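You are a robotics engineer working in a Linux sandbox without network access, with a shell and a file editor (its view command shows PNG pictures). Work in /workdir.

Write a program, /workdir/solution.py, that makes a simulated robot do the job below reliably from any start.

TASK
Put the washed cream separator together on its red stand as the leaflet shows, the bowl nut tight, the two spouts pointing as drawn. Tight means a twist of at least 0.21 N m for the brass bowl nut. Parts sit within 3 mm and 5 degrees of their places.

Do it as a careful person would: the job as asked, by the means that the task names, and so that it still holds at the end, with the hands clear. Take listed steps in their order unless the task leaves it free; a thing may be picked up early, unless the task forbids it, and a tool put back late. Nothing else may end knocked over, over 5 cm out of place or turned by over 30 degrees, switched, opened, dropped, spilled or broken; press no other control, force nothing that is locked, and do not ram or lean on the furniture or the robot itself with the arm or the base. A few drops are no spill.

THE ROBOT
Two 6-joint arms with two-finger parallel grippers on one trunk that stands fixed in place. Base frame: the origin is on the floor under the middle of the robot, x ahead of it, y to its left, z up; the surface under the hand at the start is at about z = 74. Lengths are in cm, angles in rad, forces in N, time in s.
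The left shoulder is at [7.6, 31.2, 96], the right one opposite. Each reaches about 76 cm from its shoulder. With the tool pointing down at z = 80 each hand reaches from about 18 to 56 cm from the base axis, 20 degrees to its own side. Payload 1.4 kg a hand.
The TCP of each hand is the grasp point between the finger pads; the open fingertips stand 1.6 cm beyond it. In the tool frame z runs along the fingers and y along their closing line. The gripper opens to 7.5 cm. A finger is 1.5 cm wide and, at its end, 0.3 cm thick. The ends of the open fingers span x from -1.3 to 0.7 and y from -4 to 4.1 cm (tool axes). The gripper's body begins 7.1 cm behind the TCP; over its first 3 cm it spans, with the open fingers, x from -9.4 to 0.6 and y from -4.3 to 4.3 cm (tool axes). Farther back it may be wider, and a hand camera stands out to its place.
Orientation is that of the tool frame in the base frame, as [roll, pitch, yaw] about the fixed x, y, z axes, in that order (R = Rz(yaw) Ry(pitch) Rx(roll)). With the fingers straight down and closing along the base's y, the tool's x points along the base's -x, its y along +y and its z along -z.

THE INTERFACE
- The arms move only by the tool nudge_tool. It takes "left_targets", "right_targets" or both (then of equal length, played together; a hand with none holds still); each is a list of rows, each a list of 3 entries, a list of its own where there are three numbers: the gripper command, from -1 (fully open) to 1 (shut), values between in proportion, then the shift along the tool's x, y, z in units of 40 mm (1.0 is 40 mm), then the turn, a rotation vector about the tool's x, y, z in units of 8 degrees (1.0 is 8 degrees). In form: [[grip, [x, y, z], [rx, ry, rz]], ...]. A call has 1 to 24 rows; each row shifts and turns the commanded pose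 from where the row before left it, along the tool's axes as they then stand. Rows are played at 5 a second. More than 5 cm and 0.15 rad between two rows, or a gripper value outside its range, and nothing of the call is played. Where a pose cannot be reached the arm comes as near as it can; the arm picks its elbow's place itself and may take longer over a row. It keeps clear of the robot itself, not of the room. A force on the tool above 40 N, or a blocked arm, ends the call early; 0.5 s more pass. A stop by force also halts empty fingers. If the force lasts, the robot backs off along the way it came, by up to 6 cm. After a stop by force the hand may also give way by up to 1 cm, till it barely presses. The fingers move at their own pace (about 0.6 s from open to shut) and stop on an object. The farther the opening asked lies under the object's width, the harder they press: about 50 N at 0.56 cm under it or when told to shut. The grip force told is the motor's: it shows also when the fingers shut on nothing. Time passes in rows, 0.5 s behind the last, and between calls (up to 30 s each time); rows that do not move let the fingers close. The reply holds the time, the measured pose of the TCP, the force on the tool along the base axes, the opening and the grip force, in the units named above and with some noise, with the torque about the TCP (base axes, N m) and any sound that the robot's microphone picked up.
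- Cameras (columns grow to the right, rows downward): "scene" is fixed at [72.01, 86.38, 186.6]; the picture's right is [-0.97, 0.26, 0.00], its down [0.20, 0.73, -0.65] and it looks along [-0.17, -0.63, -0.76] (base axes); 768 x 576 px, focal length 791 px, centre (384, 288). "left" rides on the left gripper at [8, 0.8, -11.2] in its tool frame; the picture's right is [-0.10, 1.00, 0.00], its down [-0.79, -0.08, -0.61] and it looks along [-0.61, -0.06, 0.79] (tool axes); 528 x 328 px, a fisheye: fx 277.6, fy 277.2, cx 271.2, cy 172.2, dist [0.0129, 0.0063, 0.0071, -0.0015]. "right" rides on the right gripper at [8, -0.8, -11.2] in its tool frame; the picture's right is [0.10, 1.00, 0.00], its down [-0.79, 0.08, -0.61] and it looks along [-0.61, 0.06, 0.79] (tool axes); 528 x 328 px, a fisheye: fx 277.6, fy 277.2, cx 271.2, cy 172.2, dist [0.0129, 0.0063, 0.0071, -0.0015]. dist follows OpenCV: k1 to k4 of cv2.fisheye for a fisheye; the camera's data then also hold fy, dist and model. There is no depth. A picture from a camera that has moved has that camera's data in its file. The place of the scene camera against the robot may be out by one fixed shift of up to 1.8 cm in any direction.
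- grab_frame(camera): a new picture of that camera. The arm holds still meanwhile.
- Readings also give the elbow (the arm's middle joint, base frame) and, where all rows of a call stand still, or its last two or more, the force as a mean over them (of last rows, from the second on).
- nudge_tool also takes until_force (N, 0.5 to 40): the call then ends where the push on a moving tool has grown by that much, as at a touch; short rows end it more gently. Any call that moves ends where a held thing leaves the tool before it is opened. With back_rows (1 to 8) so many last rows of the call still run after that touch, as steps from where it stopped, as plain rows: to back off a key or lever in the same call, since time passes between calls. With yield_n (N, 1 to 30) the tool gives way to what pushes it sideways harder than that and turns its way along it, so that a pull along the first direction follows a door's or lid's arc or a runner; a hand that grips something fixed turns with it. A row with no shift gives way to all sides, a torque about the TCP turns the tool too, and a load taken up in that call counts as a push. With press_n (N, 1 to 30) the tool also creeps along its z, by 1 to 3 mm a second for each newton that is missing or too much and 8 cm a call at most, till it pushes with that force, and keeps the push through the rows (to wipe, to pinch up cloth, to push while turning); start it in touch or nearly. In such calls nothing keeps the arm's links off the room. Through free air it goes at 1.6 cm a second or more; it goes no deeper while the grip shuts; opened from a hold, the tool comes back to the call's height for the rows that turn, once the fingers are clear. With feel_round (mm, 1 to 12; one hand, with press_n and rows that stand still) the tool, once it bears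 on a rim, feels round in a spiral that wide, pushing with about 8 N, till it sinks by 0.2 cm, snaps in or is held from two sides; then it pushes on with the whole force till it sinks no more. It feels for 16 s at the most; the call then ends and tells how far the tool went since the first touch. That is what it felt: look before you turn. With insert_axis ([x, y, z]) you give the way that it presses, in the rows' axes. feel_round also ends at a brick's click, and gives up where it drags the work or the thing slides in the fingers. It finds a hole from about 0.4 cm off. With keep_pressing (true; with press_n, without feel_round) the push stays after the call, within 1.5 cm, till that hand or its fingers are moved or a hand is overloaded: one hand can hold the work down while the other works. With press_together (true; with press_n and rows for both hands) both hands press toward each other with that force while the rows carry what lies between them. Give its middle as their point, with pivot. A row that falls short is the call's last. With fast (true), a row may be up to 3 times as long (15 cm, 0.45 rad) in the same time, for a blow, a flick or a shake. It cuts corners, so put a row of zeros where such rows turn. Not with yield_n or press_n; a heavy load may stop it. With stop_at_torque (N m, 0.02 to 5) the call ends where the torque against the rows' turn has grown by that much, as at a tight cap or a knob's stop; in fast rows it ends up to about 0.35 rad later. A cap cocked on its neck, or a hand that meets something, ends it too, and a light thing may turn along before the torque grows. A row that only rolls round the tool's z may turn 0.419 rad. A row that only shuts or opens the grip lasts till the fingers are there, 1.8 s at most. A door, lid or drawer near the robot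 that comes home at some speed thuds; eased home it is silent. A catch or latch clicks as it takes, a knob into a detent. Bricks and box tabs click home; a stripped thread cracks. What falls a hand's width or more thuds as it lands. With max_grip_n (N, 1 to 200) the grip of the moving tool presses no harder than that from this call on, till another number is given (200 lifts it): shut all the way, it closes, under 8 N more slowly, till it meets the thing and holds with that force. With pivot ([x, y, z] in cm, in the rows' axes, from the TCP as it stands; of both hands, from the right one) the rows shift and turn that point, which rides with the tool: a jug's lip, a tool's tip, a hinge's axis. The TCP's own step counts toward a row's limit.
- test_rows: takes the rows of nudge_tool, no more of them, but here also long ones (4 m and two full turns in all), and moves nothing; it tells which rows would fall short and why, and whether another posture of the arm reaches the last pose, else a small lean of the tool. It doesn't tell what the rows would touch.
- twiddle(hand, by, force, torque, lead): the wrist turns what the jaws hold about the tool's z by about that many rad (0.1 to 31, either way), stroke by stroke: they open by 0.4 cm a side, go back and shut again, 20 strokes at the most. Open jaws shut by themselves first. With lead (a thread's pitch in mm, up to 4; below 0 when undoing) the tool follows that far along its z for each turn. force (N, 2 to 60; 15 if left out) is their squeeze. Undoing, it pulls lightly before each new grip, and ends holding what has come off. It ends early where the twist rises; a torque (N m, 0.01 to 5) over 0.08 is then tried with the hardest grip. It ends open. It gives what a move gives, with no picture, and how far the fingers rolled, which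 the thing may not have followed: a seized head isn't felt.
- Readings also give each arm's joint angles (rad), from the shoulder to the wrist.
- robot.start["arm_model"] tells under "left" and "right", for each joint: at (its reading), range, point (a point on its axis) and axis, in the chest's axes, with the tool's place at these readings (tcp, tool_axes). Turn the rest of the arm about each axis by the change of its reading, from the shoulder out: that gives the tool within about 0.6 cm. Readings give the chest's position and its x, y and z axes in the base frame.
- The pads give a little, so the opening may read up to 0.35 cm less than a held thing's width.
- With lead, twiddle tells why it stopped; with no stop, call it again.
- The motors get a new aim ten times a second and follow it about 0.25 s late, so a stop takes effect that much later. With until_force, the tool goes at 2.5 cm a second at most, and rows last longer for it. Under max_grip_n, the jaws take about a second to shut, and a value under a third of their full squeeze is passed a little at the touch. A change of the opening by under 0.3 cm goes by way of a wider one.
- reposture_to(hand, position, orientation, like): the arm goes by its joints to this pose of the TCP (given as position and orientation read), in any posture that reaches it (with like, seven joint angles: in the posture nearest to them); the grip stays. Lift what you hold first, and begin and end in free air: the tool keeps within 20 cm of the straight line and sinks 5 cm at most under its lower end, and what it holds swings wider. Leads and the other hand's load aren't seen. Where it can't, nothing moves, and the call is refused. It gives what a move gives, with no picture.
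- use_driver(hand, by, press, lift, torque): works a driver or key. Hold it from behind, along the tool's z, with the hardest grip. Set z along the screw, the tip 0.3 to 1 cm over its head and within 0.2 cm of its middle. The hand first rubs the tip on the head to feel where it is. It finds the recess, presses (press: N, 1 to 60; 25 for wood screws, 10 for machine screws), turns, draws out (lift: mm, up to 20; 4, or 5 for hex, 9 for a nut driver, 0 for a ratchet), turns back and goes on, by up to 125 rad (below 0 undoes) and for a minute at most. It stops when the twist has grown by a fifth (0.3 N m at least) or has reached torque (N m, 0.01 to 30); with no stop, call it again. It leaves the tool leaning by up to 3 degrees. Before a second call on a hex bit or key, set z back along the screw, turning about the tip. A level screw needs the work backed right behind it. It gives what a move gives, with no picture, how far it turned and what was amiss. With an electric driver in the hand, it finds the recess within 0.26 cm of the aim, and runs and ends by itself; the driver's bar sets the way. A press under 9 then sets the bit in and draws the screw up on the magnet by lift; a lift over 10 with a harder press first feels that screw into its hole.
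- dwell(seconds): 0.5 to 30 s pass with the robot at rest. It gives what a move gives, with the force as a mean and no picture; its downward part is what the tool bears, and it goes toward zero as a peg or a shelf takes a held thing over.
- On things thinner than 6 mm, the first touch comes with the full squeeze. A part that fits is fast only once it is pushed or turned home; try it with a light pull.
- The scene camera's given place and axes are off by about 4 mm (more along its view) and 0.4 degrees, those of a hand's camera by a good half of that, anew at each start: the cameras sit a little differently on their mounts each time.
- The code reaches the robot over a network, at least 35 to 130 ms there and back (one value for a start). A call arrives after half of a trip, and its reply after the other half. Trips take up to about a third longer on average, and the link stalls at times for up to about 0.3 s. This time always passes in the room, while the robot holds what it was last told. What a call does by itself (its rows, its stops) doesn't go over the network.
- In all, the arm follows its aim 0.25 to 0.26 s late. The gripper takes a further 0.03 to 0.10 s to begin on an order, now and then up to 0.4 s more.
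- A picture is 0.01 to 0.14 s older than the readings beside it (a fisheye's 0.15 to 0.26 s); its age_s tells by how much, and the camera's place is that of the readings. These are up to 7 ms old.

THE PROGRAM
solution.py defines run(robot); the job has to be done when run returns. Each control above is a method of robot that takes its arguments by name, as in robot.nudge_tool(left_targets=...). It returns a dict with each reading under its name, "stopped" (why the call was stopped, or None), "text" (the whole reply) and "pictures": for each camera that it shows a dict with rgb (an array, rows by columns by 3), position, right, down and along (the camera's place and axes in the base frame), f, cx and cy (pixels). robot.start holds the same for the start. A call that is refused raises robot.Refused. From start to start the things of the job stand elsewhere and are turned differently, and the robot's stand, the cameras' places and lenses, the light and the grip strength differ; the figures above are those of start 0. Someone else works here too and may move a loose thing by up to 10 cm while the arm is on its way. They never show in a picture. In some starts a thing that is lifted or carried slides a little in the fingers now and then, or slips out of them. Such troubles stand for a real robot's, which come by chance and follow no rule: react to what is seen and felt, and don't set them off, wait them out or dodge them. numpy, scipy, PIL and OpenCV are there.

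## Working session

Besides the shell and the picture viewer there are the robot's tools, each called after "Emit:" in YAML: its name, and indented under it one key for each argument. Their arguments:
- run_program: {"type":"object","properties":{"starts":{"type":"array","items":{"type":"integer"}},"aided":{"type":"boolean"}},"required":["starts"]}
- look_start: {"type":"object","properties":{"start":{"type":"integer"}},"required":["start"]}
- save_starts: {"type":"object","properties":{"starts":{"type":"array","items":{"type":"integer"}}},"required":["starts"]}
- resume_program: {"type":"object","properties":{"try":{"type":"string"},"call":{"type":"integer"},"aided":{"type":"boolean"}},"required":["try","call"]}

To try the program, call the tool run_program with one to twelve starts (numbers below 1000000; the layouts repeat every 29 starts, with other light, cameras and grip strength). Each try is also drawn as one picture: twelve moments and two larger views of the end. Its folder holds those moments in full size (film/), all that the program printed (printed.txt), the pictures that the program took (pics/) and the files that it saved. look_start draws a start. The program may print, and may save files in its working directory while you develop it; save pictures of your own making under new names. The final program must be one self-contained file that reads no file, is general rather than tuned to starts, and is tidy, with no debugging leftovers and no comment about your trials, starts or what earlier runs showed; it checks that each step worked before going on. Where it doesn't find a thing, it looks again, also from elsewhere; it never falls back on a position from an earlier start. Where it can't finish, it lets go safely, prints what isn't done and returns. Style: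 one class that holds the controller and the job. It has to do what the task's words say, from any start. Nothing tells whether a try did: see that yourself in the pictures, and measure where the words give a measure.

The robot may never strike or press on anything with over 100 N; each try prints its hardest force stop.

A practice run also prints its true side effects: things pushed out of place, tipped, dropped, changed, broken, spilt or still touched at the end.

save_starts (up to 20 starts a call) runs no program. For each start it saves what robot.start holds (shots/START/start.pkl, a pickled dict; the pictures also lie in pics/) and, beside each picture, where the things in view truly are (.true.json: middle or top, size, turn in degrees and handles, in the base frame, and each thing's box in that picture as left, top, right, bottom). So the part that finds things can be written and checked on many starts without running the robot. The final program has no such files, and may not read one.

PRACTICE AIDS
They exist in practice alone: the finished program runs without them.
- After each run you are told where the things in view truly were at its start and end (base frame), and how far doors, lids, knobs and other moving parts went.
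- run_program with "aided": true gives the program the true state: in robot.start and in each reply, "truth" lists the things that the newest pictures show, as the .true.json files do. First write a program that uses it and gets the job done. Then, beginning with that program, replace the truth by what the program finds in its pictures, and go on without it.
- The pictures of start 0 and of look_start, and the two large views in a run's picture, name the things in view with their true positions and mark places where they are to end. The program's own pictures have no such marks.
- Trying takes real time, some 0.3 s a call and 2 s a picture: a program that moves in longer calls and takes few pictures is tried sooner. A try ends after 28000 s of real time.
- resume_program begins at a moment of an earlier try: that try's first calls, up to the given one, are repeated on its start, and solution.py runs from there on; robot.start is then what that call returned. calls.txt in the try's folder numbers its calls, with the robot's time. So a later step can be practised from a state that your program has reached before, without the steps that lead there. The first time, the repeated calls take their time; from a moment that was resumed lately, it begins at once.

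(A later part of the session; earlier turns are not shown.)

```bash
cd /workdir; ls; ls dev src; wc -l src/*; cat dev/exp.py; cat dev/mk.py
```

```text
dev
leaf.py
pics
runs
shots
solution.py
src
start0
tab.py
v
dev:
V1.pkl
V2.pkl
V3.pkl
V4.pkl
dv.py
e1.py
e2.py
e3.py
e4.py
exp.py
j1.py
j2.py
j3.py
j4.py
j5.py
k1.py
k2.py
k3.py
k4.py
k5.py
kin.py
lib.py
mk.py
models0.py
mont.py
nut.py
ov.py
p0.py
p1.py
q.py
s1.py
s10.py
s2.py
s3.py
s4.py
s5.py
s6.py
s7.py
s8.py
s9.py
t1.py
t2.py
t3.py
t4.py
t5.py
t6.py
t7.py
t8.py
t9.py
u1.pkl
u1.py
u2.pkl
u2.py
u3.py
u4.py
u5.py
u6.py
u7.py
u8.py
u9.py
vis.py
w1.py
w2.py
w3.py
w4.py
w5.py
w6.py
w7.py
w8.py
w9.py
x1.py
x2.py
xbase.py

src:
a_geom.py
b_vision.py
c_filter.py
d_find.py
e_plan.py
f_motion.py
g_job.py
  236 src/a_geom.py
  361 src/b_vision.py
  465 src/c_filter.py
  128 src/d_find.py
  188 src/e_plan.py
   95 src/f_motion.py
  328 src/g_job.py
 1801 total

import pickle, time, base64, os, sys, traceback
np.set_printoptions(suppress=True,linewidth=220,precision=2)
NAMES={'bowl base':'base','black sealing ring':'ring','disc holder':'holder','bowl hood':'hood','white milk spout':'white spout','yellow cream spout':'yellow spout','blue float chamber':'chamber','orange float':'float','milk tank':'tank','brass bowl nut':'nut','black tank stopper':'plug'}
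def truth_list(T):
    out=[]
    for t in (T['things'] if isinstance(T,dict) else T):
        p=np.array(t['centre'][:2]+t['foot_top_z'][:1]); a=np.radians(t['yaw'])
        if 'spout' in t['name']: p-=2.85*heading(a)
        out.append((NAMES.get(t['name'],t['name']),p,a,t))
    return out
TR=open('trace.txt','w',buffering=1)
def T(*a): _print(*a,file=TR)
import builtins; _print=builtins.print
def print(*a,**k):
    _print(*a,**k)
    if TR is not sys.stdout: T('PRINT',*a)
def f2(v,n=2): return '('+' '.join(f'{x:.{n}f}' for x in np.ravel(v))+')'
class Rec:
    def __init__(s,r): s.r=r; s.start=r.start; s.log=[('start',{},r.start,None)]; s.Refused=r.Refused; s.A=None; s.n0=0; s.truth=[]; s.views=[]
    def __getattr__(s,n):
        def f(**k):
            snap=s.A.snap() if n=='grab_frame' and s.A else None
            r=getattr(s.r,n)(**k); s.log.append((n,k,r,snap))
            if n=='grab_frame': s.truth=truth_list(r.get('truth',[]))
            return r
        return f
def _slim(o):
    return Record(**{k:v for k,v in vars(o).items() if k!='shape'})
class P_(pickle.Pickler):
    def persistent_id(s,o):
        if isinstance(o,Record) and hasattr(o,'gaps'):
            for k,v in SHAPES.items():
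                if v is o: return ('S',k)
            for k,v in RESTS.items():
                if v is o: return ('R',k)
class U_(pickle.Unpickler):
    def persistent_load(s,i): return (SHAPES if i[0]=='S' else RESTS)[i[1]]
def unsnap(b,robot=None,cls=None):
    import io; cls=cls or Exp; A=cls.__new__(cls); A.__dict__.update(U_(io.BytesIO(b)).load()); A.robot=robot; return A
class Exp(Assembler):
    def snap(s):
        import io; b=io.BytesIO(); P_(b).dump({k:v for k,v in s.__dict__.items() if k not in('robot','readings')}|{'readings':{k:v for k,v in s.readings.items() if k!='pictures'}}); return b.getvalue()
    def n(s): return s.robot.n0+len(s.robot.log)-1
    def ckpt(s,tag): open(f'ck_{tag}_{s.n()}.pkl','wb').write(s.snap()); T('CK',tag,s.n())
    def true_of(s,t):
        p=s.thing_pose(t)[:3,3]; c=[x for x in s.robot.truth if x[0]==t.kind]
        return min(c,key=lambda x:np.linalg.norm(x[1]-p)) if c else None
    def versus(s,t):
        F=s.thing_pose(t); x=s.true_of(t); o=f'{t.kind}{f2(F[:3,3])}'
        if lean(F)>.001: o+=f' lean{lean(F)/DEG:.1f}'
        if t.kind in('stand',*PIPES): o+=f' yaw{azimuth(F[:3,0])/DEG:.1f}±{t.yaw_doubt/DEG:.1f}'
        if x: o+=f' TRUE{f2(x[1]-F[:3,3])} tilt{x[3]["tilt"]}'+(f' yaw{x[3]["yaw"]}' if t.kind in (*PIPES,'nut') else '')
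        if t.kind=='nut': o+=''.join(f' base{f2(b[1],1)} t{b[3]["tilt"]} y{b[3]["yaw"]}' for b in s.robot.truth if b[0]=='base')
        return o
    def note(s,h): 
        r=s.readings; return f"F{f2(r[h+'_wrist_force'],0)} Tz{r[h+'_ft_torque'][2]}/{r[OTHER[h]+'_ft_torque'][2]} w{r[h+'_width']} g{r[h+'_grip_force']} "+' '.join(l[:150] for l in r['text'].split('\n') if not l.startswith(('left_','right_','chest','time','left j','right j','stops so','truth','left j','right j')))
    def move(s,h,*legs,**k):
        ok=super().move(h,*legs,**k); g=legs[-1] if legs[-1].ndim==2 else legs[-1][-1]; e=s.miss(h,g)
        T(s.n(),' ',h[0],sys._getframe(1).f_code.co_name,f2(g[:3,3],1),'miss',f2(e[:3]),f2(e[3:]/DEG,1),s.note(h)); return ok
    def shut(s,h,f): super().shut(h,f); T(s.n(),' ',h[0],'shut',s.note(h))
    def open_to(s,h,w): super().open_to(h,w); T(s.n(),' ',h[0],'open',s.note(h))
    def route(s,h,a,b):
        t=time.time(); r=super().route(h,a,b); T('    route risk %.2f legs %d top %.0f %.1fs'%(r.risk,len(r.legs),max(l[:,2,3].max() for l in r.legs),time.time()-t)); return r
    def plan(s,t,target):
        t0=time.time(); p=super().plan(t,target)
        if p.cost<1e9 and not getattr(s,'quiet',0): T('PLAN',t.kind,p.hand,'cost %.2f tilt %.0f askew %.0f floor %.1f'%(p.cost,np.arccos(-p.grip[2,2])/DEG,wrap(p.bearing-azimuth(s.place(t)-arm_base(p.hand)))/DEG,p.way.floor),f2(p.approach[:3,3],1),'%.1fs'%(time.time()-t0))
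        return p
    def plan_turning(s,b,n):
        t0=time.time(); p=super().plan_turning(b,n); az=lambda h:azimuth(s.place(b)-arm_base(h)); s.focus=n
        T('TURNPLAN cost %.1f turner %s tilt %.0f from %.0f by %.0f | hold tilt %.0f askew %.0f back %.1f'%(p.cost,p.hand,np.arccos(-p.grip[2,2])/DEG,wrap(p.start-az(p.hand))/DEG,p.stroke/DEG,np.arccos(-p.hold[2,2])/DEG,wrap(bearing_of(p.hold)-az(OTHER[p.hand]))/DEG,np.hypot(*p.hold[:2,3])),'%.1fs'%(time.time()-t0)); return p
    def pick(s,p): s.focus=p.thing; super().pick(p)
    def misfit(s,cams,t):
        s.focus=t; m=super().misfit(cams,t); o=s.place(t)-s.place(s.named('stand')[0])
        T('MISFIT',t.kind,m if m is None else '%.2f'%m,f2(o-t.fitted.seat*UP),'lean',f2([lean(v.fits[t.slot.start].pose)/DEG for v in s.robot.views[-len(cams):] if seen(v,t)],1)); return m
    def pointing_error(s,t):
        e=super().pointing_error(t); st=s.named('stand')[0]
        if t.kind in PIPES: T('POINT %.1f stand %.1f±%.1f'%(e/DEG,st.yaw/DEG,st.yaw_doubt/DEG),s.versus(t))
        return e
    def fit(s,step): T('STEP',step.kind,'t %.0f'%s.readings['time_s']); super().fit(step); s.ckpt(str(LEAFLET.index(step)))
    def plan_relay(s,t,step,later,spots):
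        if not spots: return super().plan_relay(t,step,later,spots)
        t0=time.time(); s.quiet=True; later.quiet=True; r=super().plan_relay(t,step,later,spots); s.quiet=False; later.quiet=False
        T('RELAY',t.kind,len(spots),'cost %.1f'%r.cost,f2(r.target.spot,0) if r.cost<1e9 else '','%.0fs'%(time.time()-t0)); return r
    def look(s,c,also=()):
        t0=time.time(); v=super().look(c,also); s.robot.views=s.robot.views[-3:]+[v]; sc=lambda t:('%.2f'%v.fits[t.slot.start].score if v.fits.get(t.slot.start) else '-')
        f=getattr(s,'focus',None)
        T(s.n(),'LOOK',c,'ok',sum(x is True for x in v.found.values()),'lost',[t.kind+sc(t) for t in s.things if seen(v,t) is False],*([seen(v,f),sc(f),s.versus(f)] if f else []))
        return v
def run(robot):
    R=Rec(robot)
    if CK:
        A=unsnap(base64.b64decode(CK),R); R.n0=CKN; A.readings=robot.start
    else: A=Exp(R)
    R.A=A; t0=time.time()
    try: job(A)
    except Exception: e=traceback.format_exc(); T(e); print(e[-400:])
    finally: pickle.dump(R.log,open('log.pkl','wb')); print('calls',A.n(),'real %.0f'%(time.time()-t0),'cpu %.0f'%time.process_time())
import sys,glob,base64
s=''.join(open(f).read() for f in sorted(glob.glob('/workdir/src/[a-m]_*.py')))+open('/workdir/dev/exp.py').read()+open(sys.argv[1]).read()
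if len(sys.argv)>2:
    f=glob.glob(sys.argv[2])[0]; n=int(f[:-4].split('_')[-1]); print(f,'call',n); s+=f"\nCK={base64.b64encode(open(f,'rb').read())!r}\nCKN={n}\n"
else: s+="\nCK=None\n"
open('/workdir/solution.py','w').write(s); compile(s,'s','exec')
```

```bash
cd /workdir; cat src/a_geom.py src/b_vision.py
```

```text
"""Puts the cream separator together on its red stand.

Every part is a turned shape of known profile. Its outline is fitted to the edges in the
pictures, and one Kalman filter holds the places of the parts together with the errors of
the arms and cameras. Lengths are in cm, angles in rad; poses are 4 x 4 matrices.
"""
from collections import Counter
from copy import copy
from functools import partial
from itertools import product
from types import SimpleNamespace as Record

import cv2
import numpy as np
from scipy.spatial import ConvexHull
from scipy.spatial.transform import Rotation

UP = np.array([0.0, 0.0, 1.0])
DEG = np.pi / 180
TABLE = 74.0
HANDS = ("left", "right")
SIDE = {"left": 1, "right": -1}
OTHER = {"left": "right", "right": "left"}
SPOT_GRID = (60, 140)
SPOTS = np.mgrid[20:80, -80:60, TABLE:TABLE + 1].reshape(3, -1).T


# ---------------------------------------------------------------- poses

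def unit(v):
    return v / (np.linalg.norm(v, axis=-1, keepdims=True) + 1e-12)


def wrap(angle):
    return (angle + np.pi) % (2 * np.pi) - np.pi


def heading(angle):
    """The level unit vector at this azimuth."""
    return np.stack([np.cos(angle), np.sin(angle), np.zeros_like(angle, float)], -1)


def azimuth(v):
    return np.arctan2(v[..., 1], v[..., 0])


def spin(vector):
    return Rotation.from_rotvec(vector).as_matrix()


def pose(place=(0, 0, 0), axes=np.eye(3)):
    place = np.asarray(place, float)
    out = np.zeros(np.broadcast_shapes(place.shape[:-1], axes.shape[:-2]) + (4, 4))
    out[..., :3, :3], out[..., :3, 3], out[..., 3, 3] = axes, place, 1
    return out


def inverse(frame):
    return np.linalg.inv(frame)


def transform(frame, points):
    return np.atleast_2d(points) @ np.swapaxes(frame[..., :3, :3], -1, -2) + frame[..., None, :3, 3]


def stepped(frame, step):
    """The pose shifted by step[:3] and turned about its own origin by step[3:]."""
    return pose(frame[..., :3, 3] + step[..., :3], spin(step[..., 3:]) @ frame[..., :3, :3])


def step_between(start, end):
    turn = Rotation.from_matrix(end[..., :3, :3] @ np.swapaxes(start[..., :3, :3], -1, -2))
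    return np.concatenate([end[..., :3, 3] - start[..., :3, 3], turn.as_rotvec()], -1)


def raised(frame, height):
    return pose(height * UP) @ frame


def lean(frame):
    """The angle between a part's axis and the vertical."""
    return np.arccos(np.clip(frame[2, 2], -1, 1))


def turned_about(frame, centre, angle):
    """The pose turned about the vertical through centre."""
    return pose(centre, spin(np.multiply.outer(angle, UP))) @ pose(-centre) @ frame


def level_gap(a, b):
    return np.linalg.norm((a - b)[..., :2], axis=-1)


def distances(points, others):
    """The distance from each point to each of the others."""
    squares = (points ** 2).sum(-1)[..., None] + (others ** 2).sum(-1) - 2 * points @ others.T
    return np.sqrt(np.maximum(squares, 0))


def line(start, end):
    """Closely spaced poses along the straight way between two poses."""
    return stepped(start, np.linspace(0, 1, 25)[:, None] * step_between(start, end))


def leg_length(leg):
    """The length of a way, with a turn of one radian counting as 12 cm."""
    steps = step_between(leg[:-1], leg[1:])
    return np.linalg.norm(steps * [1, 1, 1, 12, 12, 12], axis=1).sum()


def bearing_of(tool):
    return azimuth(tool[..., :3, 1]) - np.pi / 2


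def tool_axes(bearing, tilt):
    """Fingers that close level and lean from straight down by tilt towards bearing."""
    bearing, tilt = np.broadcast_arrays(np.asarray(bearing, float), np.asarray(tilt, float))
    along = np.sin(tilt)[..., None] * heading(bearing) - np.cos(tilt)[..., None] * UP
    across = heading(bearing + np.pi / 2)
    return np.stack([np.cross(across, along), across, along], -1)


# ---------------------------------------------------------------- the arms

SHOULDER, UPPER_ARM, FOREARM, WRIST, HAND, TCP_OFFSET = 2.0, 26.4, 25.23, 7.38, 16.64, 4.42
JOINT_LOW = np.array([-2.55, -1.53, 0.0, -1.295, -1.53, -2.059])
JOINT_HIGH = np.array([2.55, 2.05, 2.81, 1.776, 1.53, 2.059])


def arm_base(hand):
    return np.array([6.0, 30.0 * SIDE[hand], 96.0])


def joints_for(hand, tool):
    """Swing, shoulder, elbow, wrist pitch, wrist yaw and roll for a pose, and the spare reach."""
    x, z = tool[..., :3, 0], tool[..., :3, 2]
    knuckle = tool[..., :3, 3] - TCP_OFFSET * x - HAND * z - arm_base(hand)
    swing = azimuth(knuckle)
    out, across = heading(swing), heading(swing + np.pi / 2)
    pitch = wrap(np.arctan2((z * out).sum(-1), z[..., 2]) - 2) + 2
    reach = np.hypot(knuckle[..., 0], knuckle[..., 1]) - SHOULDER - WRIST * np.sin(pitch)
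    rise = knuckle[..., 2] - WRIST * np.cos(pitch)
    span = np.hypot(reach, rise)
    elbow = np.arccos(np.clip((span ** 2 - UPPER_ARM ** 2 - FOREARM ** 2) / (2 * UPPER_ARM * FOREARM), -1, 1))
    shoulder = np.arctan2(reach, rise) - np.arctan2(FOREARM * np.sin(elbow), UPPER_ARM + FOREARM * np.cos(elbow))
    unrolled = np.cos(pitch)[..., None] * out - np.sin(pitch)[..., None] * UP
    roll = np.arctan2((x * np.cross(z, unrolled)).sum(-1), (x * unrolled).sum(-1))
    yaw = np.arcsin(np.clip((z * across).sum(-1), -1, 1))
    joints = np.stack([swing, shoulder, elbow, pitch - shoulder - elbow, yaw, roll], -1)
    return joints, UPPER_ARM + FOREARM - span


def arm_chain(hand, joints):
    """The tool's pose, and the places of shoulder, elbow, wrist and knuckle."""
    out, across = heading(joints[..., 0]), heading(joints[..., 0] + np.pi / 2)
    slopes = np.cumsum(joints[..., 1:4], -1)[..., None]
    links = np.sin(slopes) * out[..., None, :] + np.cos(slopes) * UP
    lengths = np.array([[UPPER_ARM], [FOREARM], [WRIST]])
    places = arm_base(hand) + np.cumsum(np.concatenate([SHOULDER * out[..., None, :], lengths * links], -2), -2)
    yaw, roll = joints[..., 4:5], joints[..., 5:6]
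    z = np.cos(yaw) * links[..., 2, :] + np.sin(yaw) * across
    unrolled = np.cross(across, links[..., 2, :])
    x = np.cos(roll) * unrolled + np.sin(roll) * np.cross(z, unrolled)
    return pose(places[..., 3, :] + HAND * z + TCP_OFFSET * x, np.stack([x, np.cross(z, x), z], -1)), places


def joint_errors(hand, joints, errors):
    """How far the joints stand from their readings.

    errors holds six fixed offsets, six rates of sag under the arm's weight, and a shift of the
    tool. The joints' share of that shift grows as the elbow straightens.
    """
    tool, places = arm_chain(hand, joints)
    shoulder, elbow, wrist, knuckle = np.moveaxis(places, -2, 0)
    masses = [(1.2, (shoulder + elbow) / 2), (0.9, (elbow + wrist) / 2), (0.4, knuckle),
              (0.7, knuckle + 7 * tool[..., :3, 2])]
    across = heading(joints[..., 0] + np.pi / 2)
    axes = [across, across, across, np.cross(across, unit(knuckle - wrist))]
    loads = np.zeros(joints.shape)
    for k, (hinge, axis) in enumerate(zip((shoulder, elbow, wrist, knuckle), axes)):
        lever = sum(mass * (centre - hinge) for mass, centre in masses[k:])
        loads[..., k + 1] = (np.cross(lever, -0.0981 * UP) * axis).sum(-1)
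    share = wrap(joints_for(hand, pose(1e-3 * errors[..., 12:15]) @ tool)[0] - joints) / 1e-3
    share -= share[..., 2:3] / (1 + (joints[..., 2:3] / 0.09) ** 2) * np.array([0, -0.5, 1, -0.5, 0, 0])
    return errors[..., :6] + errors[..., 6:12] * loads + share


# The finger's cross-sections as (z, x of its back, thickness), and the hand behind it as spheres.
FINGER_SECTIONS = ((1.45, -.5, .3), (.7, -1.2, .4), (-.2, -2, .55), (-1.2, -3, .8), (-2.3, -4, 1.1),
                   (-3.3, -5.1, 1.5), (-4.4, -6.7, 2), (-6, -9.6, 2.7))
PALM_SPHERES = ([(x, y, -7.5, 1.6) for x in (-8, -5.6, -3.2, -.8) for y in (-3, 0, 3)]
                + [(-4.4, 0, z, 3.2) for z in (-10.5, -13.5, -16.6)] + [(-8, 0, -9.6, 1.9)]
                + [(x, 0, -11.6, 1.1) for x in (0, 2, 4, 6)])
PLATFORM = np.array([(-8, -43.5, 60), (17.8, 43.5, 87.5)])


def arm_spheres(hand, tool, opening):
    """Centres and radii of spheres that fill fingers, hand, camera, wrist and arm, and which are fingers."""
    fingers = [(x, side * (opening + thick) / 2, z, thick / 2) for z, back, thick in FINGER_SECTIONS for side in (-1, 1)
               for x in np.linspace(0.55 - thick / 2, back + thick / 2, round((0.55 - back) / max(thick, 0.8)) + 1)]
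    spheres = np.array(fingers + PALM_SPHERES + [(8, 0.8 * SIDE[hand], -11.6, 1.7)])
    joints = joints_for(hand, tool)[0]
    shoulder, elbow, wrist, knuckle = np.moveaxis(arm_chain(hand, joints)[1], -2, 0)
    motor = knuckle - 6.3 * np.cross(heading(joints[..., 0] + np.pi / 2), unit(knuckle - wrist))
    links = ([motor] + [wrist + share * (elbow - wrist) for share in np.linspace(0, 1, 6)]
             + [elbow + share * (shoulder - elbow) for share in np.linspace(0.2, 0.8, 4)])
    centres = np.concatenate([transform(tool, spheres[:, :3]), np.stack(links, -2)], -2)
    radii = np.r_[spheres[:, 3], [4.5] * len(links)]
    return centres, radii, np.arange(len(radii)) < len(fingers)


def sweep(hand, start, end):
    """Closely spaced poses along the way between two poses that follows the arm's swing."""
    base, ends = arm_base(hand), np.array([start, end])
    swings = azimuth(ends[:, :3, 3] - base)
    bearings = swings + wrap(bearing_of(ends) - swings)
    shares = np.linspace(0, 1, 25)
    places = transform(pose(axes=spin(-swings[:, None] * UP)), (ends[:, :3, 3] - base)[:, None])[:, 0]
    path = line(*pose(places, spin(-bearings[:, None] * UP) @ ends[:, :3, :3]))
    swung, turned = (spin(np.interp(shares, (0, 1), angles)[:, None] * UP) for angles in (swings, bearings))
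    return pose(base + (swung @ path[:, :3, 3:])[..., 0], turned @ path[:, :3, :3])


def closeness(gap, least, ample):
    """0 for an ample gap, 1 for the least one that will do, and more below that."""
    return np.maximum((ample - gap) / (ample - least), 0)


def crowding(centres, radii, other_arm):
    """How close each set of spheres comes to the other arm."""
    places, sizes, _ = other_arm
    return closeness((distances(centres, places) - sizes).min(-1) - radii, 0.5, 4).max(-1, initial=0)


def penalty(risk):
    return risk ** 2 + 20 * np.maximum(risk - 1, 0)

# ---------------------------------------------------------------- shapes

def turned(*profile):
    """A solid of revolution; its (radius, height) profile runs out along the foot, up and in again."""
    profile = np.array(profile, float)
    sides = np.roll(profile, -1, 0) - profile
    bends = np.abs(wrap(azimuth(sides) - azimuth(np.roll(sides, 1, 0))))
    rims = np.flatnonzero((bends > 26 * DEG) & (profile[:, 0] > 0.25))
    filled = np.zeros((int(20 * profile[:, 1].max()) + 320, int(20 * profile[:, 0].max()) + 160), np.uint8)
    cv2.fillPoly(filled, [np.int32(np.round(20 * profile + [0, 160]))], 1)
    gaps = (cv2.distanceTransform(1 - filled, cv2.DIST_L2, 0) - cv2.distanceTransform(filled, cv2.DIST_L2, 0)) / 20
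    return Record(profile=profile, sides=sides, rims=rims, radius=profile[:, 0].max(), height=profile[:, 1].max(),
                  gaps=gaps)


def gap_to(shape, points):
    """How far points in a solid's frame are from it, up to 8 cm."""
    column = np.minimum(20 * np.hypot(points[..., 0], points[..., 1]) + 0.5, shape.gaps.shape[1] - 1)
    return shape.gaps[np.clip(20 * points[..., 2] + 160.5, 0, len(shape.gaps) - 1).astype(int), column.astype(int)]


SHAPES = {
    "stand": turned((0, 0), (7, 0), (7, .6), (6.6, .6), (6, 6.2), (5.92, 6.55), (5.72, 6.82), (5.4, 6.97), (5.1, 7),
                    (4.6, 7), (4.6, 7.6), (4.1, 7.6), (4.1, 7), (1.4, 7), (1.4, 7.8), (.33, 7.8), (.33, 8.5),
                    (.24, 8.72), (0, 8.8)),
    "base": turned((0, 0), (3.5, 0), (3.5, .8), (2.8, .8), (2.8, 1.15), (.6, 1.15), (.6, 8.26), (.42, 8.8),
                   (.31, 8.8), (.31, 7), (0, 7)),
    "ring": turned((2.9, .05), (3.25, .05), (3.25, .5), (2.9, .5)),
    "holder": turned((0, 0), (2.7, 0), (1.44, 1.8), (.89, 1.8), (.88, 4.3), (.8, 4.6), (.63, 4.6), (.63, 1), (0, 1)),
    "silver disc": turned((0, 0), (2.7, 0), (1.44, 1.8), (.94, 1.8), (.94, .2), (0, .2)),
    "brass disc": turned((0, 0), (2.7, 0), (1.44, 1.8), (1.24, 1.8), (1.24, 2.8), (.94, 2.8), (.94, .2), (0, .2)),
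    "hood": turned((0, 0), (3.2, 0), (3.2, 2.8), (1.69, 5.25), (1.69, 6), (.6, 6), (.6, 4), (0, 4)),
    "nut": turned((.62, 0), (1.39, 0), (1.39, 1.3), (.62, 1.3)),
    "white spout": turned((4.7, 0), (5, 0), (5, 4.55), (5.8, 4.55), (5.8, 6.6), (5.5, 6.6), (5.5, 4.8), (4.2, 4.8),
                          (4.2, 5.45), (3.9, 5.5), (3.9, 4.5), (4.7, 4.5)),
    "yellow spout": turned((2.6, 0), (5.2, 0), (5.2, .62), (5.8, .62), (5.8, 4), (5.5, 4), (5.5, .92), (2.9, .92),
                           (2.9, 1.5), (2.6, 1.5)),
    "chamber": turned((0, 0), (5.2, 0), (5.2, .62), (5.8, .62), (5.8, 3.6), (5.5, 3.6), (5.5, 1.04), (3.1, 1.04),
                      (3.1, 1.68), (2.8, 1.62), (2.8, 1.04), (0, 1.04)),
    "float": turned((0, 0), (2.4, 0), (2.6, .4), (2.6, 2), (0, 2)),
    "tank": turned((0, 0), (5.2, 0), (5.2, .6), (5.7, .6), (7.35, 2.58), (7.52, 3), (8.55, 8.39), (8.26, 8.5),
                   (7.24, 3.07), (7.07, 2.69), (5.44, 1.05), (1.1, 1.05), (1.1, 2), (.67, 2), (.67, .9), (0, .9)),
    "plug": turned((0, 0), (.55, 0), (.55, 7.6), (1.08, 7.6), (1.08, 9.5), (0, 9.5)),
}

# What some parts lie on when they are laid out: a peg of the drying board, its socket, or two rails.
PEG = turned((0, 0), (4.6, 0), (4.6, 1.3), (1.1, 1.3), (1.1, 4.3), (.7, 4.3), (.7, 5.2), (0, 5.2))
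RESTS = {"silver disc": PEG, "brass disc": PEG,
         "plug": turned((0, 0), (4.6, 0), (4.6, 1.3), (1.05, 1.3), (1.05, 4.1), (0, 4.1)),
         "ring": turned((0, 0), (4.5, 0), (4.5, 1.1), (0, 1.1))}

# A spout's pipe: points along its axis, and its radius.
PIPES = {"white spout": (np.linspace((6.4, 0, 5.55), (11.2, 0, 4.95), 12), 0.78),
         "yellow spout": (np.linspace((6.4, 0, 2.15), (11.2, 0, 1.5), 12), 0.7)}

# The ranges of redness, blueness and lightness against the table.
COLOURS = {
    "grey": ((.09, .19), (.07, .24), (-.8, 2)), "brass": ((.22, .52), (-1.6, -.35), (-1.2, 2)),
    "blue": ((-.8, -.12), (.35, 1), (-1.2, 1)), "orange": ((.6, 1.3), (-1, -.2), (-.8, 1)),
    "red": ((.45, 1.6), (0, .45), (-1.8, .3)), "black": ((0, .3), (-.02, .4), (-3, -.55)),
    "white": ((.08, .2), (0, .24), (-.15, 2)), "table": ((-.02, .02), (-.03, .03), (-.6, .4)),
}
LOOKS = {kind: Record(colour=colour, foot=foot) for kind, colour, foot in (
    ("stand", "red", 0), ("chamber", "blue", 0), ("yellow spout", "brass", 0), ("tank", "grey", 0),
    ("white spout", "grey", 0), ("float", "orange", 0), ("brass disc", "brass", 2.8), ("base", "grey", 0),
    ("hood", "grey", 0), ("silver disc", "grey", 2.8), ("holder", "grey", 0), ("ring", "black", 1.4),
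    ("plug", "black", 1.7), ("nut", "brass", 0))}

# One finger as (x, outward from its pad, z) in tool axes: the lines that its camera sees, and its bulk.
FINGER_LINES = (np.array([(-3.18, 0, -2.2), (-2.02, 0, -.3), (-.32, 0, 1.65)]),
                np.array([(.6, .31, .98), (.65, .49, -.3), (.7, .68, -1.5), (.75, 1.39, -3.3), (.8, 1.95, -4.8)]))
< truncated lines 309-325 >
...share = (points[:, 2:] + t * way[:, 2:] - shape.profile[:, 1]) / rise
    return ((square > 0) & (t > 0.06) & (t < length) & (share >= 0) & (share <= 1)).any((0, 2))


def behind_convex(faces, points, eye):
    start = points @ faces[:, :3].T + faces[:, 3]
    end = faces[:, :3] @ eye + faces[:, 3]
    crossing = start / np.where(np.abs(start - end) < 1e-9, 1e-9, start - end)
    enter = np.where(start > end, crossing, 0).max(1)
    leave = np.where(start > end, 1, crossing).min(1)
    return np.maximum(enter, 0) < np.minimum(leave, 1)


def behind_gripper(width, points, eye):
    """Whether palm or fingers hide points given in tool axes."""
    hidden = behind_convex(PALM_FACES, points, eye)
    for mirror in np.array([(1, 1, 1), (1, -1, 1)]):
        pad = np.array([0, width / 2, 0])
        hidden |= behind_convex(FINGER_FACES, points * mirror - pad, eye * mirror - pad)
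    return hidden


def turned_outline(shape, eye, spacing):
    """Points along the rims and silhouette that the eye sees, with their directions, in the solid's frame."""
    points, directions, facing = [], [], azimuth(eye)
    for radius, height in shape.profile[shape.rims]:
        count = max(8, int(2 * np.pi * radius / spacing))
        angles = facing + np.arange(count) * 2 * np.pi / count
        points.append(radius * heading(angles) + height * UP)
        directions.append(heading(angles + np.pi / 2))
    for (radius, height), (widening, rise) in zip(shape.profile, shape.sides):
        if rise < 0.25 or radius == 0:
            continue
        cosine = (radius + widening / rise * (eye[2] - height)) / (np.hypot(eye[0], eye[1]) + 1e-6)
        if abs(cosine) < 1:
            count = max(1, int(np.hypot(widening, rise) / spacing))
            shares = (np.arange(count)[:, None] + 0.5) / count
            for out in heading(facing + np.array([-1, 1]) * np.arccos(cosine)):
                points.append((radius + shares * widening) * out + (height + shares * rise) * UP)
                directions.append(np.tile(unit(widening * out + rise * UP), (count, 1)))
    points, directions = np.vstack(points), np.vstack(directions)
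    seen = ~behind_turned(shape, points + 0.02 * unit(points * [1, 1, 0]) * (directions[:, 2:] != 0), eye)
    return points[seen], directions[seen]


def mark_outline(kind, eyes):
    """The mark that shows which way a thing faces: the stand's label or a spout's pipe, both along its x.

    For each eye, gives its outline with directions, points on it and points beside it, in the thing's frame.
    """
    if kind == "stand":
        def on_side(angles, heights):
            return (6.75 - 0.107 * heights)[:, None] * heading(angles * DEG) + heights[:, None] * UP
        ends, heights = np.repeat([-1.0, 1.0], 12), np.tile(np.linspace(3.3, 5, 12), 2)
        mark = [on_side(33.5 * ends, heights), np.tile(UP, (24, 1)), on_side(ends * np.tile([31, 29, 15], 8), heights),
                on_side(ends * np.tile([36, 38, 42], 8), heights)]
        return np.broadcast_to(np.array(mark)[:, None], (4, len(eyes), 24, 3))
    axis, radius = PIPES[kind]
    axis, along = np.vstack([axis, axis]), unit(axis[-1] - axis[0])
    aside = radius * unit(np.cross(along, eyes[:, None] - axis)) * np.repeat([-1, 1], 12)[:, None]
    return np.array([axis + aside, along + 0 * aside, axis + 0.5 * aside, axis + 1.6 * aside])


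def finger_outline(width):
    points, directions = [], []
    for line in FINGER_LINES:
        for start, end in zip(line, line[1:]):
            count = int(np.linalg.norm(end - start) / 0.15)
            shares = (np.arange(count)[:, None] + 0.5) / count
            for mirror in np.array([(1, 1, 1), (1, -1, 1)]):
                points.append((start + shares * (end - start) + [0, width / 2, 0]) * mirror)
                directions.append(np.tile(unit(end - start) * mirror, (count, 1)))
    return np.vstack(points), np.vstack(directions)


# ---------------------------------------------------------------- pictures

def picture_pose(picture):
    axes = np.array([picture["right"], picture["down"], picture["along"]]).T
    return pose(picture["position"], Rotation.from_matrix(axes).as_matrix())


def make_view(picture):
    """A picture with its lens, its tones evened out, and its edge strength in eight directions."""
    tones = np.sqrt(picture["rgb"].astype(np.float32) + 4)
    tones *= 10 / np.median(tones)
    soft = cv2.GaussianBlur(tones, (0, 0), 1.0)
    dx, dy = cv2.Sobel(soft, cv2.CV_32F, 1, 0) / 8, cv2.Sobel(soft, cv2.CV_32F, 0, 1) / 8
    slopes = np.array([np.linalg.norm(dx * np.cos(a) + dy * np.sin(a), axis=2) for a in np.arange(8) * np.pi / 8])
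    edges = np.maximum(slopes - np.roll(slopes, 4, 0), 0)
    return Record(rgb=picture["rgb"], tones=cv2.GaussianBlur(tones, (0, 0), 0.6), edges=edges / (edges + 0.2),
                  size=np.array(tones.shape[1::-1]), focal=np.array([picture["f"], picture.get("fy", picture["f"])]),
                  centre=np.array([picture["cx"], picture["cy"]]) - 0.5, fisheye=picture.get("dist"),
                  given=picture_pose(picture), pose=picture_pose(picture), colours={}, fits={}, found={})


def seen(view, thing):
    """True if the view showed the thing, False if it was missing there, None if it was out of sight."""
    return view.found.get(thing.slot.start)


def project(view, points):
    local = (points - view.pose[:3, 3]) @ view.pose[:3, :3]
    if view.fisheye is None:
        return local[..., :2] / np.maximum(local[..., 2:], 1e-3) * view.focal + view.centre
    off_axis = np.hypot(local[..., 0], local[..., 1]) + 1e-9
    angle = np.arctan2(off_axis, local[..., 2])
    bent = angle * np.polyval([*view.fisheye[::-1], 1], angle ** 2)
    return local[..., :2] * (bent / off_axis)[..., None] * view.focal + view.centre


def in_picture(view, pixels, border=4):
    return ((pixels > border) & (pixels < view.size - 1 - border)).all(-1)


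def sample(image, pixels):
    """The image between its pixels; pixels is a table of (column, row)."""
    return cv2.remap(image, pixels.astype(np.float32), None, cv2.INTER_LINEAR, borderMode=cv2.BORDER_REPLICATE)


def edge_strength(view, pixels, normals):
    direction = np.round(azimuth(normals) * 8 / np.pi).astype(int) % 8
    pixels = np.clip(np.round(pixels).astype(int), 0, view.size - 1)
    return view.edges[direction, pixels[..., 1], pixels[..., 0]]


def outline_in(view, points, directions):
    """Where an outline falls in the picture, its normals there, and how its pixels follow a shift."""
    pixels = project(view, points)
    flow = np.stack([project(view, points + 0.01 * axis) - pixels for axis in np.eye(3)], -1) / 0.01
    along = unit(np.einsum("nij,nj->ni", flow, directions))
    return pixels, along[:, ::-1] * [-1, 1], flow


def nearest_edges(view, pixels, normals, width):
    """How far along each normal the likeliest edge lies, and how clear it is (0 to 1)."""
    offsets = np.arange(-width - 1, width + 1.01, 0.5)
    line = pixels[:, None] + normals[:, None] * offsets[:, None]
    along = (normals[:, ::-1] * [-1, 1])[:, None]
    tones = sum(sample(view.tones, line + k * along) for k in (-1, 0, 1)) / 3
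    slope = np.linalg.norm(tones[:, 2:] - tones[:, :-2], axis=2)
    left, middle, right, offsets = slope[:, :-2], slope[:, 1:-1], slope[:, 2:], offsets[2:-2]
    merit = ((middle >= right) & (middle > left)) * middle / (middle + 0.4) * np.exp(-1.4 * (offsets / width) ** 2)
    best = np.arange(len(pixels)), merit.argmax(1)
    left, middle, right, found = left[best], middle[best], right[best], merit[best] > 0
    distance = offsets[best[1]] + 0.25 * (left - right) / np.minimum(left - 2 * middle + right, -1e-6)
    return distance * found, found * middle ** 2 / (middle ** 2 + 0.09)


def body_flow(view, points, directions, origin):
    """An outline's pixels and normals, and how they follow a shift of the body and a turn about its origin."""
    pixels, normals, flow = outline_in(view, points, directions)
    flow = np.concatenate([flow, np.cross((points - origin)[:, None], flow)], -1)
    return pixels, normals, flow, np.einsum("ni,nij->nj", normals, flow)


def best_step(view, points, directions, origin, spread):
    """The step within the given covariance that lays an outline best onto the picture's edges."""
    thin = slice(None, None, max(1, len(points) // 100))
    pixels, normals, flow, slopes = body_flow(view, points[thin], directions[thin], origin)
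    root = np.linalg.cholesky(spread)
    gains, axes = np.linalg.eigh(root.T @ slopes.T @ slopes @ root / len(slopes))
    counts = np.minimum(2.5 * np.sqrt(np.maximum(gains[2:], 0)), (2, 5, 14, 20)).astype(int)
    grid = np.stack(np.meshgrid(*[np.arange(-n, n + 1) * 3 / (n + 0.5) for n in counts]), -1).reshape(-1, 4)
    grid = grid[(grid ** 2).sum(1) < 10]
    steps = grid @ (root @ axes[:, 2:]).T
    moved = pixels + (steps @ flow.reshape(-1, 6).T).reshape(len(steps), -1, 2)
    return steps[np.argmax(60 * edge_strength(view, moved, normals).mean(1) - 0.5 * (grid ** 2).sum(1))]


def fit_outline(view, trace, start, spread):
    """Fits a body's pose to the picture, from a guess and its covariance; None if too little shows.

    trace(pose) gives the body's visible outline. The score is the share of it that lies on edges.
    """
    points, directions = trace(start)
    if len(points) < 16:
        return None
    stiffness = np.linalg.inv(spread)
    step = best_step(view, points, directions, start[:3, 3], spread)
    for width in (4, 4, 3, 2.5, 2, 1.5):
        found = stepped(start, step)
        points, directions = trace(found)
        if len(points) < 16:
            return None
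        pixels, normals, _, slopes = body_flow(view, points, directions, found[:3, 3])
        distance, clarity = nearest_edges(view, pixels, normals, width)
        weights = clarity / (1 + (distance / (0.3 * width)) ** 2) / (0.15 + len(points) / 400)
        covariance = np.linalg.inv(stiffness + slopes.T @ (slopes * weights[:, None]))
        step = step + covariance @ (slopes.T @ (weights * distance) - stiffness @ step)
    score = np.mean(edge_strength(view, pixels, normals) * np.exp(-0.5 * (distance / 0.8) ** 2) * (clarity > 0))
    return Record(pose=stepped(start, step), step=step, covariance=covariance, score=score, points=len(points),
                  surprise=step @ stiffness @ step)


def tints(view):
    """Redness, blueness and lightness of each pixel against those of the green table."""
    logs = np.log(cv2.GaussianBlur(view.rgb.astype(np.float32), (0, 0), 0.8) + 6)
    values = np.stack([logs[..., 0] - logs[..., 1], logs[..., 2] - logs[..., 1], logs[..., 1]], -1)
    pixels = project(view, np.mgrid[25:70, -45:45, TABLE:TABLE + 1].reshape(3, -1).T)
    table = sample(values, pixels[None])[0][in_picture(view, pixels)]
    green = table[(table[:, 0] < -0.02) & (table[:, 1] < -0.05)]
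    if len(green) < 50:
        return values - np.float32([-0.14, -0.22, np.median(values[..., 2])])
    alike = np.linalg.norm((green[:, None] - green[::10]) * [1, 1, 0.15], axis=2) < 0.05
    return values - np.median(green[alike[:, alike.sum(0).argmax()]], 0)


def colour_map(view, colour):
    """How well each pixel fits the colour, from 0 to 1."""
    if not view.colours:
        view.tints = tints(view)
    if colour not in view.colours:
        low, high = np.float32(COLOURS[colour]).T
        beyond = np.maximum(np.maximum(low - view.tints, view.tints - high), 0) / np.float32([0.05, 0.05, 0.2])
        view.colours[colour] = np.exp(-0.5 * (beyond ** 2).sum(-1))
    return view.colours[colour]


def surface_points(shape, count):
    """Points spread evenly over a solid."""
    areas = np.r_[0, np.cumsum(np.linalg.norm(shape.sides, axis=1) * (shape.profile + shape.sides / 2)[:, 0])]
    marks = np.interp((np.arange(count) + 0.5) / count, areas / areas[-1], np.arange(len(areas)))
    radius, height = (shape.profile[marks.astype(int)] + (marks % 1)[:, None] * shape.sides[marks.astype(int)]).T
    return radius[:, None] * heading(2.4 * np.arange(count)) + height[:, None] * UP


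def outer_points(kind):
    """Points over a part, its rims and its pipe."""
    shape = SHAPES[kind]
    rims = [radius * heading(np.arange(12) * np.pi / 6) + height * UP
            for radius, height in shape.profile[[1, shape.profile[:, 0].argmax()]]]
    return np.vstack([surface_points(shape, 30), *rims, *PIPES.get(kind, ())[:1]])


def colour_share(view, colours, places, points):
    return np.concatenate([sample(colours, project(view, part[:, None] + points)).mean(1)
                           for part in np.array_split(places, len(places) // 9999 + 1)])


def likeness(view, colours, shape, places):
    """How much the picture looks like this solid standing at each of these neighbouring places."""
    eye = view.pose[:3, 3] - places.mean(0)
    inside, right, turns = 0.95 * surface_points(shape, 40), unit(np.cross(UP, eye)), np.arange(6)[:, None, None]
    beside = (inside + 0.7 * (np.cos(turns) * right + np.sin(turns) * np.cross(unit(eye), right))).reshape(-1, 3)
    beside = np.vstack([beside[~behind_turned(shape, 2 * beside - eye, eye)], (shape.radius + 1) * right])
    beside = beside[::max(1, len(beside) // 24)]
    points, directions = turned_outline(shape, eye, max(0.2, shape.radius / 5))
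    normals = outline_in(view, points + places.mean(0), directions)[1]
    pixels = project(view, places[:, None] + points)
    edges = (edge_strength(view, pixels, normals) * in_picture(view, pixels)).mean(1)
    return edges + 0.4 * (colour_share(view, colours, places, inside) - colour_share(view, colours, places, beside))


def likely_places(view, kind, foot, is_free):
    """The free places within reach where the picture looks like a thing of this kind, the likeliest first."""
    shape, colours = SHAPES[kind], colour_map(view, LOOKS[kind].colour)
    grid = np.mgrid[10:92:0.9, -100:85:0.9, :1].reshape(3, -1).T + (TABLE + foot) * UP
    grid = grid[(np.hypot(grid[:, 0] - 6, np.abs(grid[:, 1]) - 30) < 86) & is_free(grid)
                & in_picture(view, project(view, grid + shape.height / 2 * UP))
                & (np.linalg.norm(grid - view.pose[:3, 3], axis=1) < view.focal[0] / 3.9)]
    if not len(grid):
        return []
    inside = colour_share(view, colours, grid, 0.8 * surface_points(shape, 16))
    around = colour_share(view, colours, grid, (shape.radius + 1.5) * heading(np.arange(12) * np.pi / 6))
    grid = grid[(inside > 0.3) & (around < inside + 0.1) & (around < 0.8)]
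    blocks, fine = (grid[:, :2] // 4.5) @ [100, 1], np.mgrid[-0.3:0.4:0.3, -0.3:0.4:0.3, :1].reshape(3, -1).T
    found = []
    for block in np.unique(blocks):
        places = (grid[blocks == block, None] + fine).reshape(-1, 3)
        merits = likeness(view, colours, shape, places)
        found.append(Record(merit=merits.max(), place=places[merits.argmax()]))
    return sorted(found, key=lambda find: -find.merit)
```

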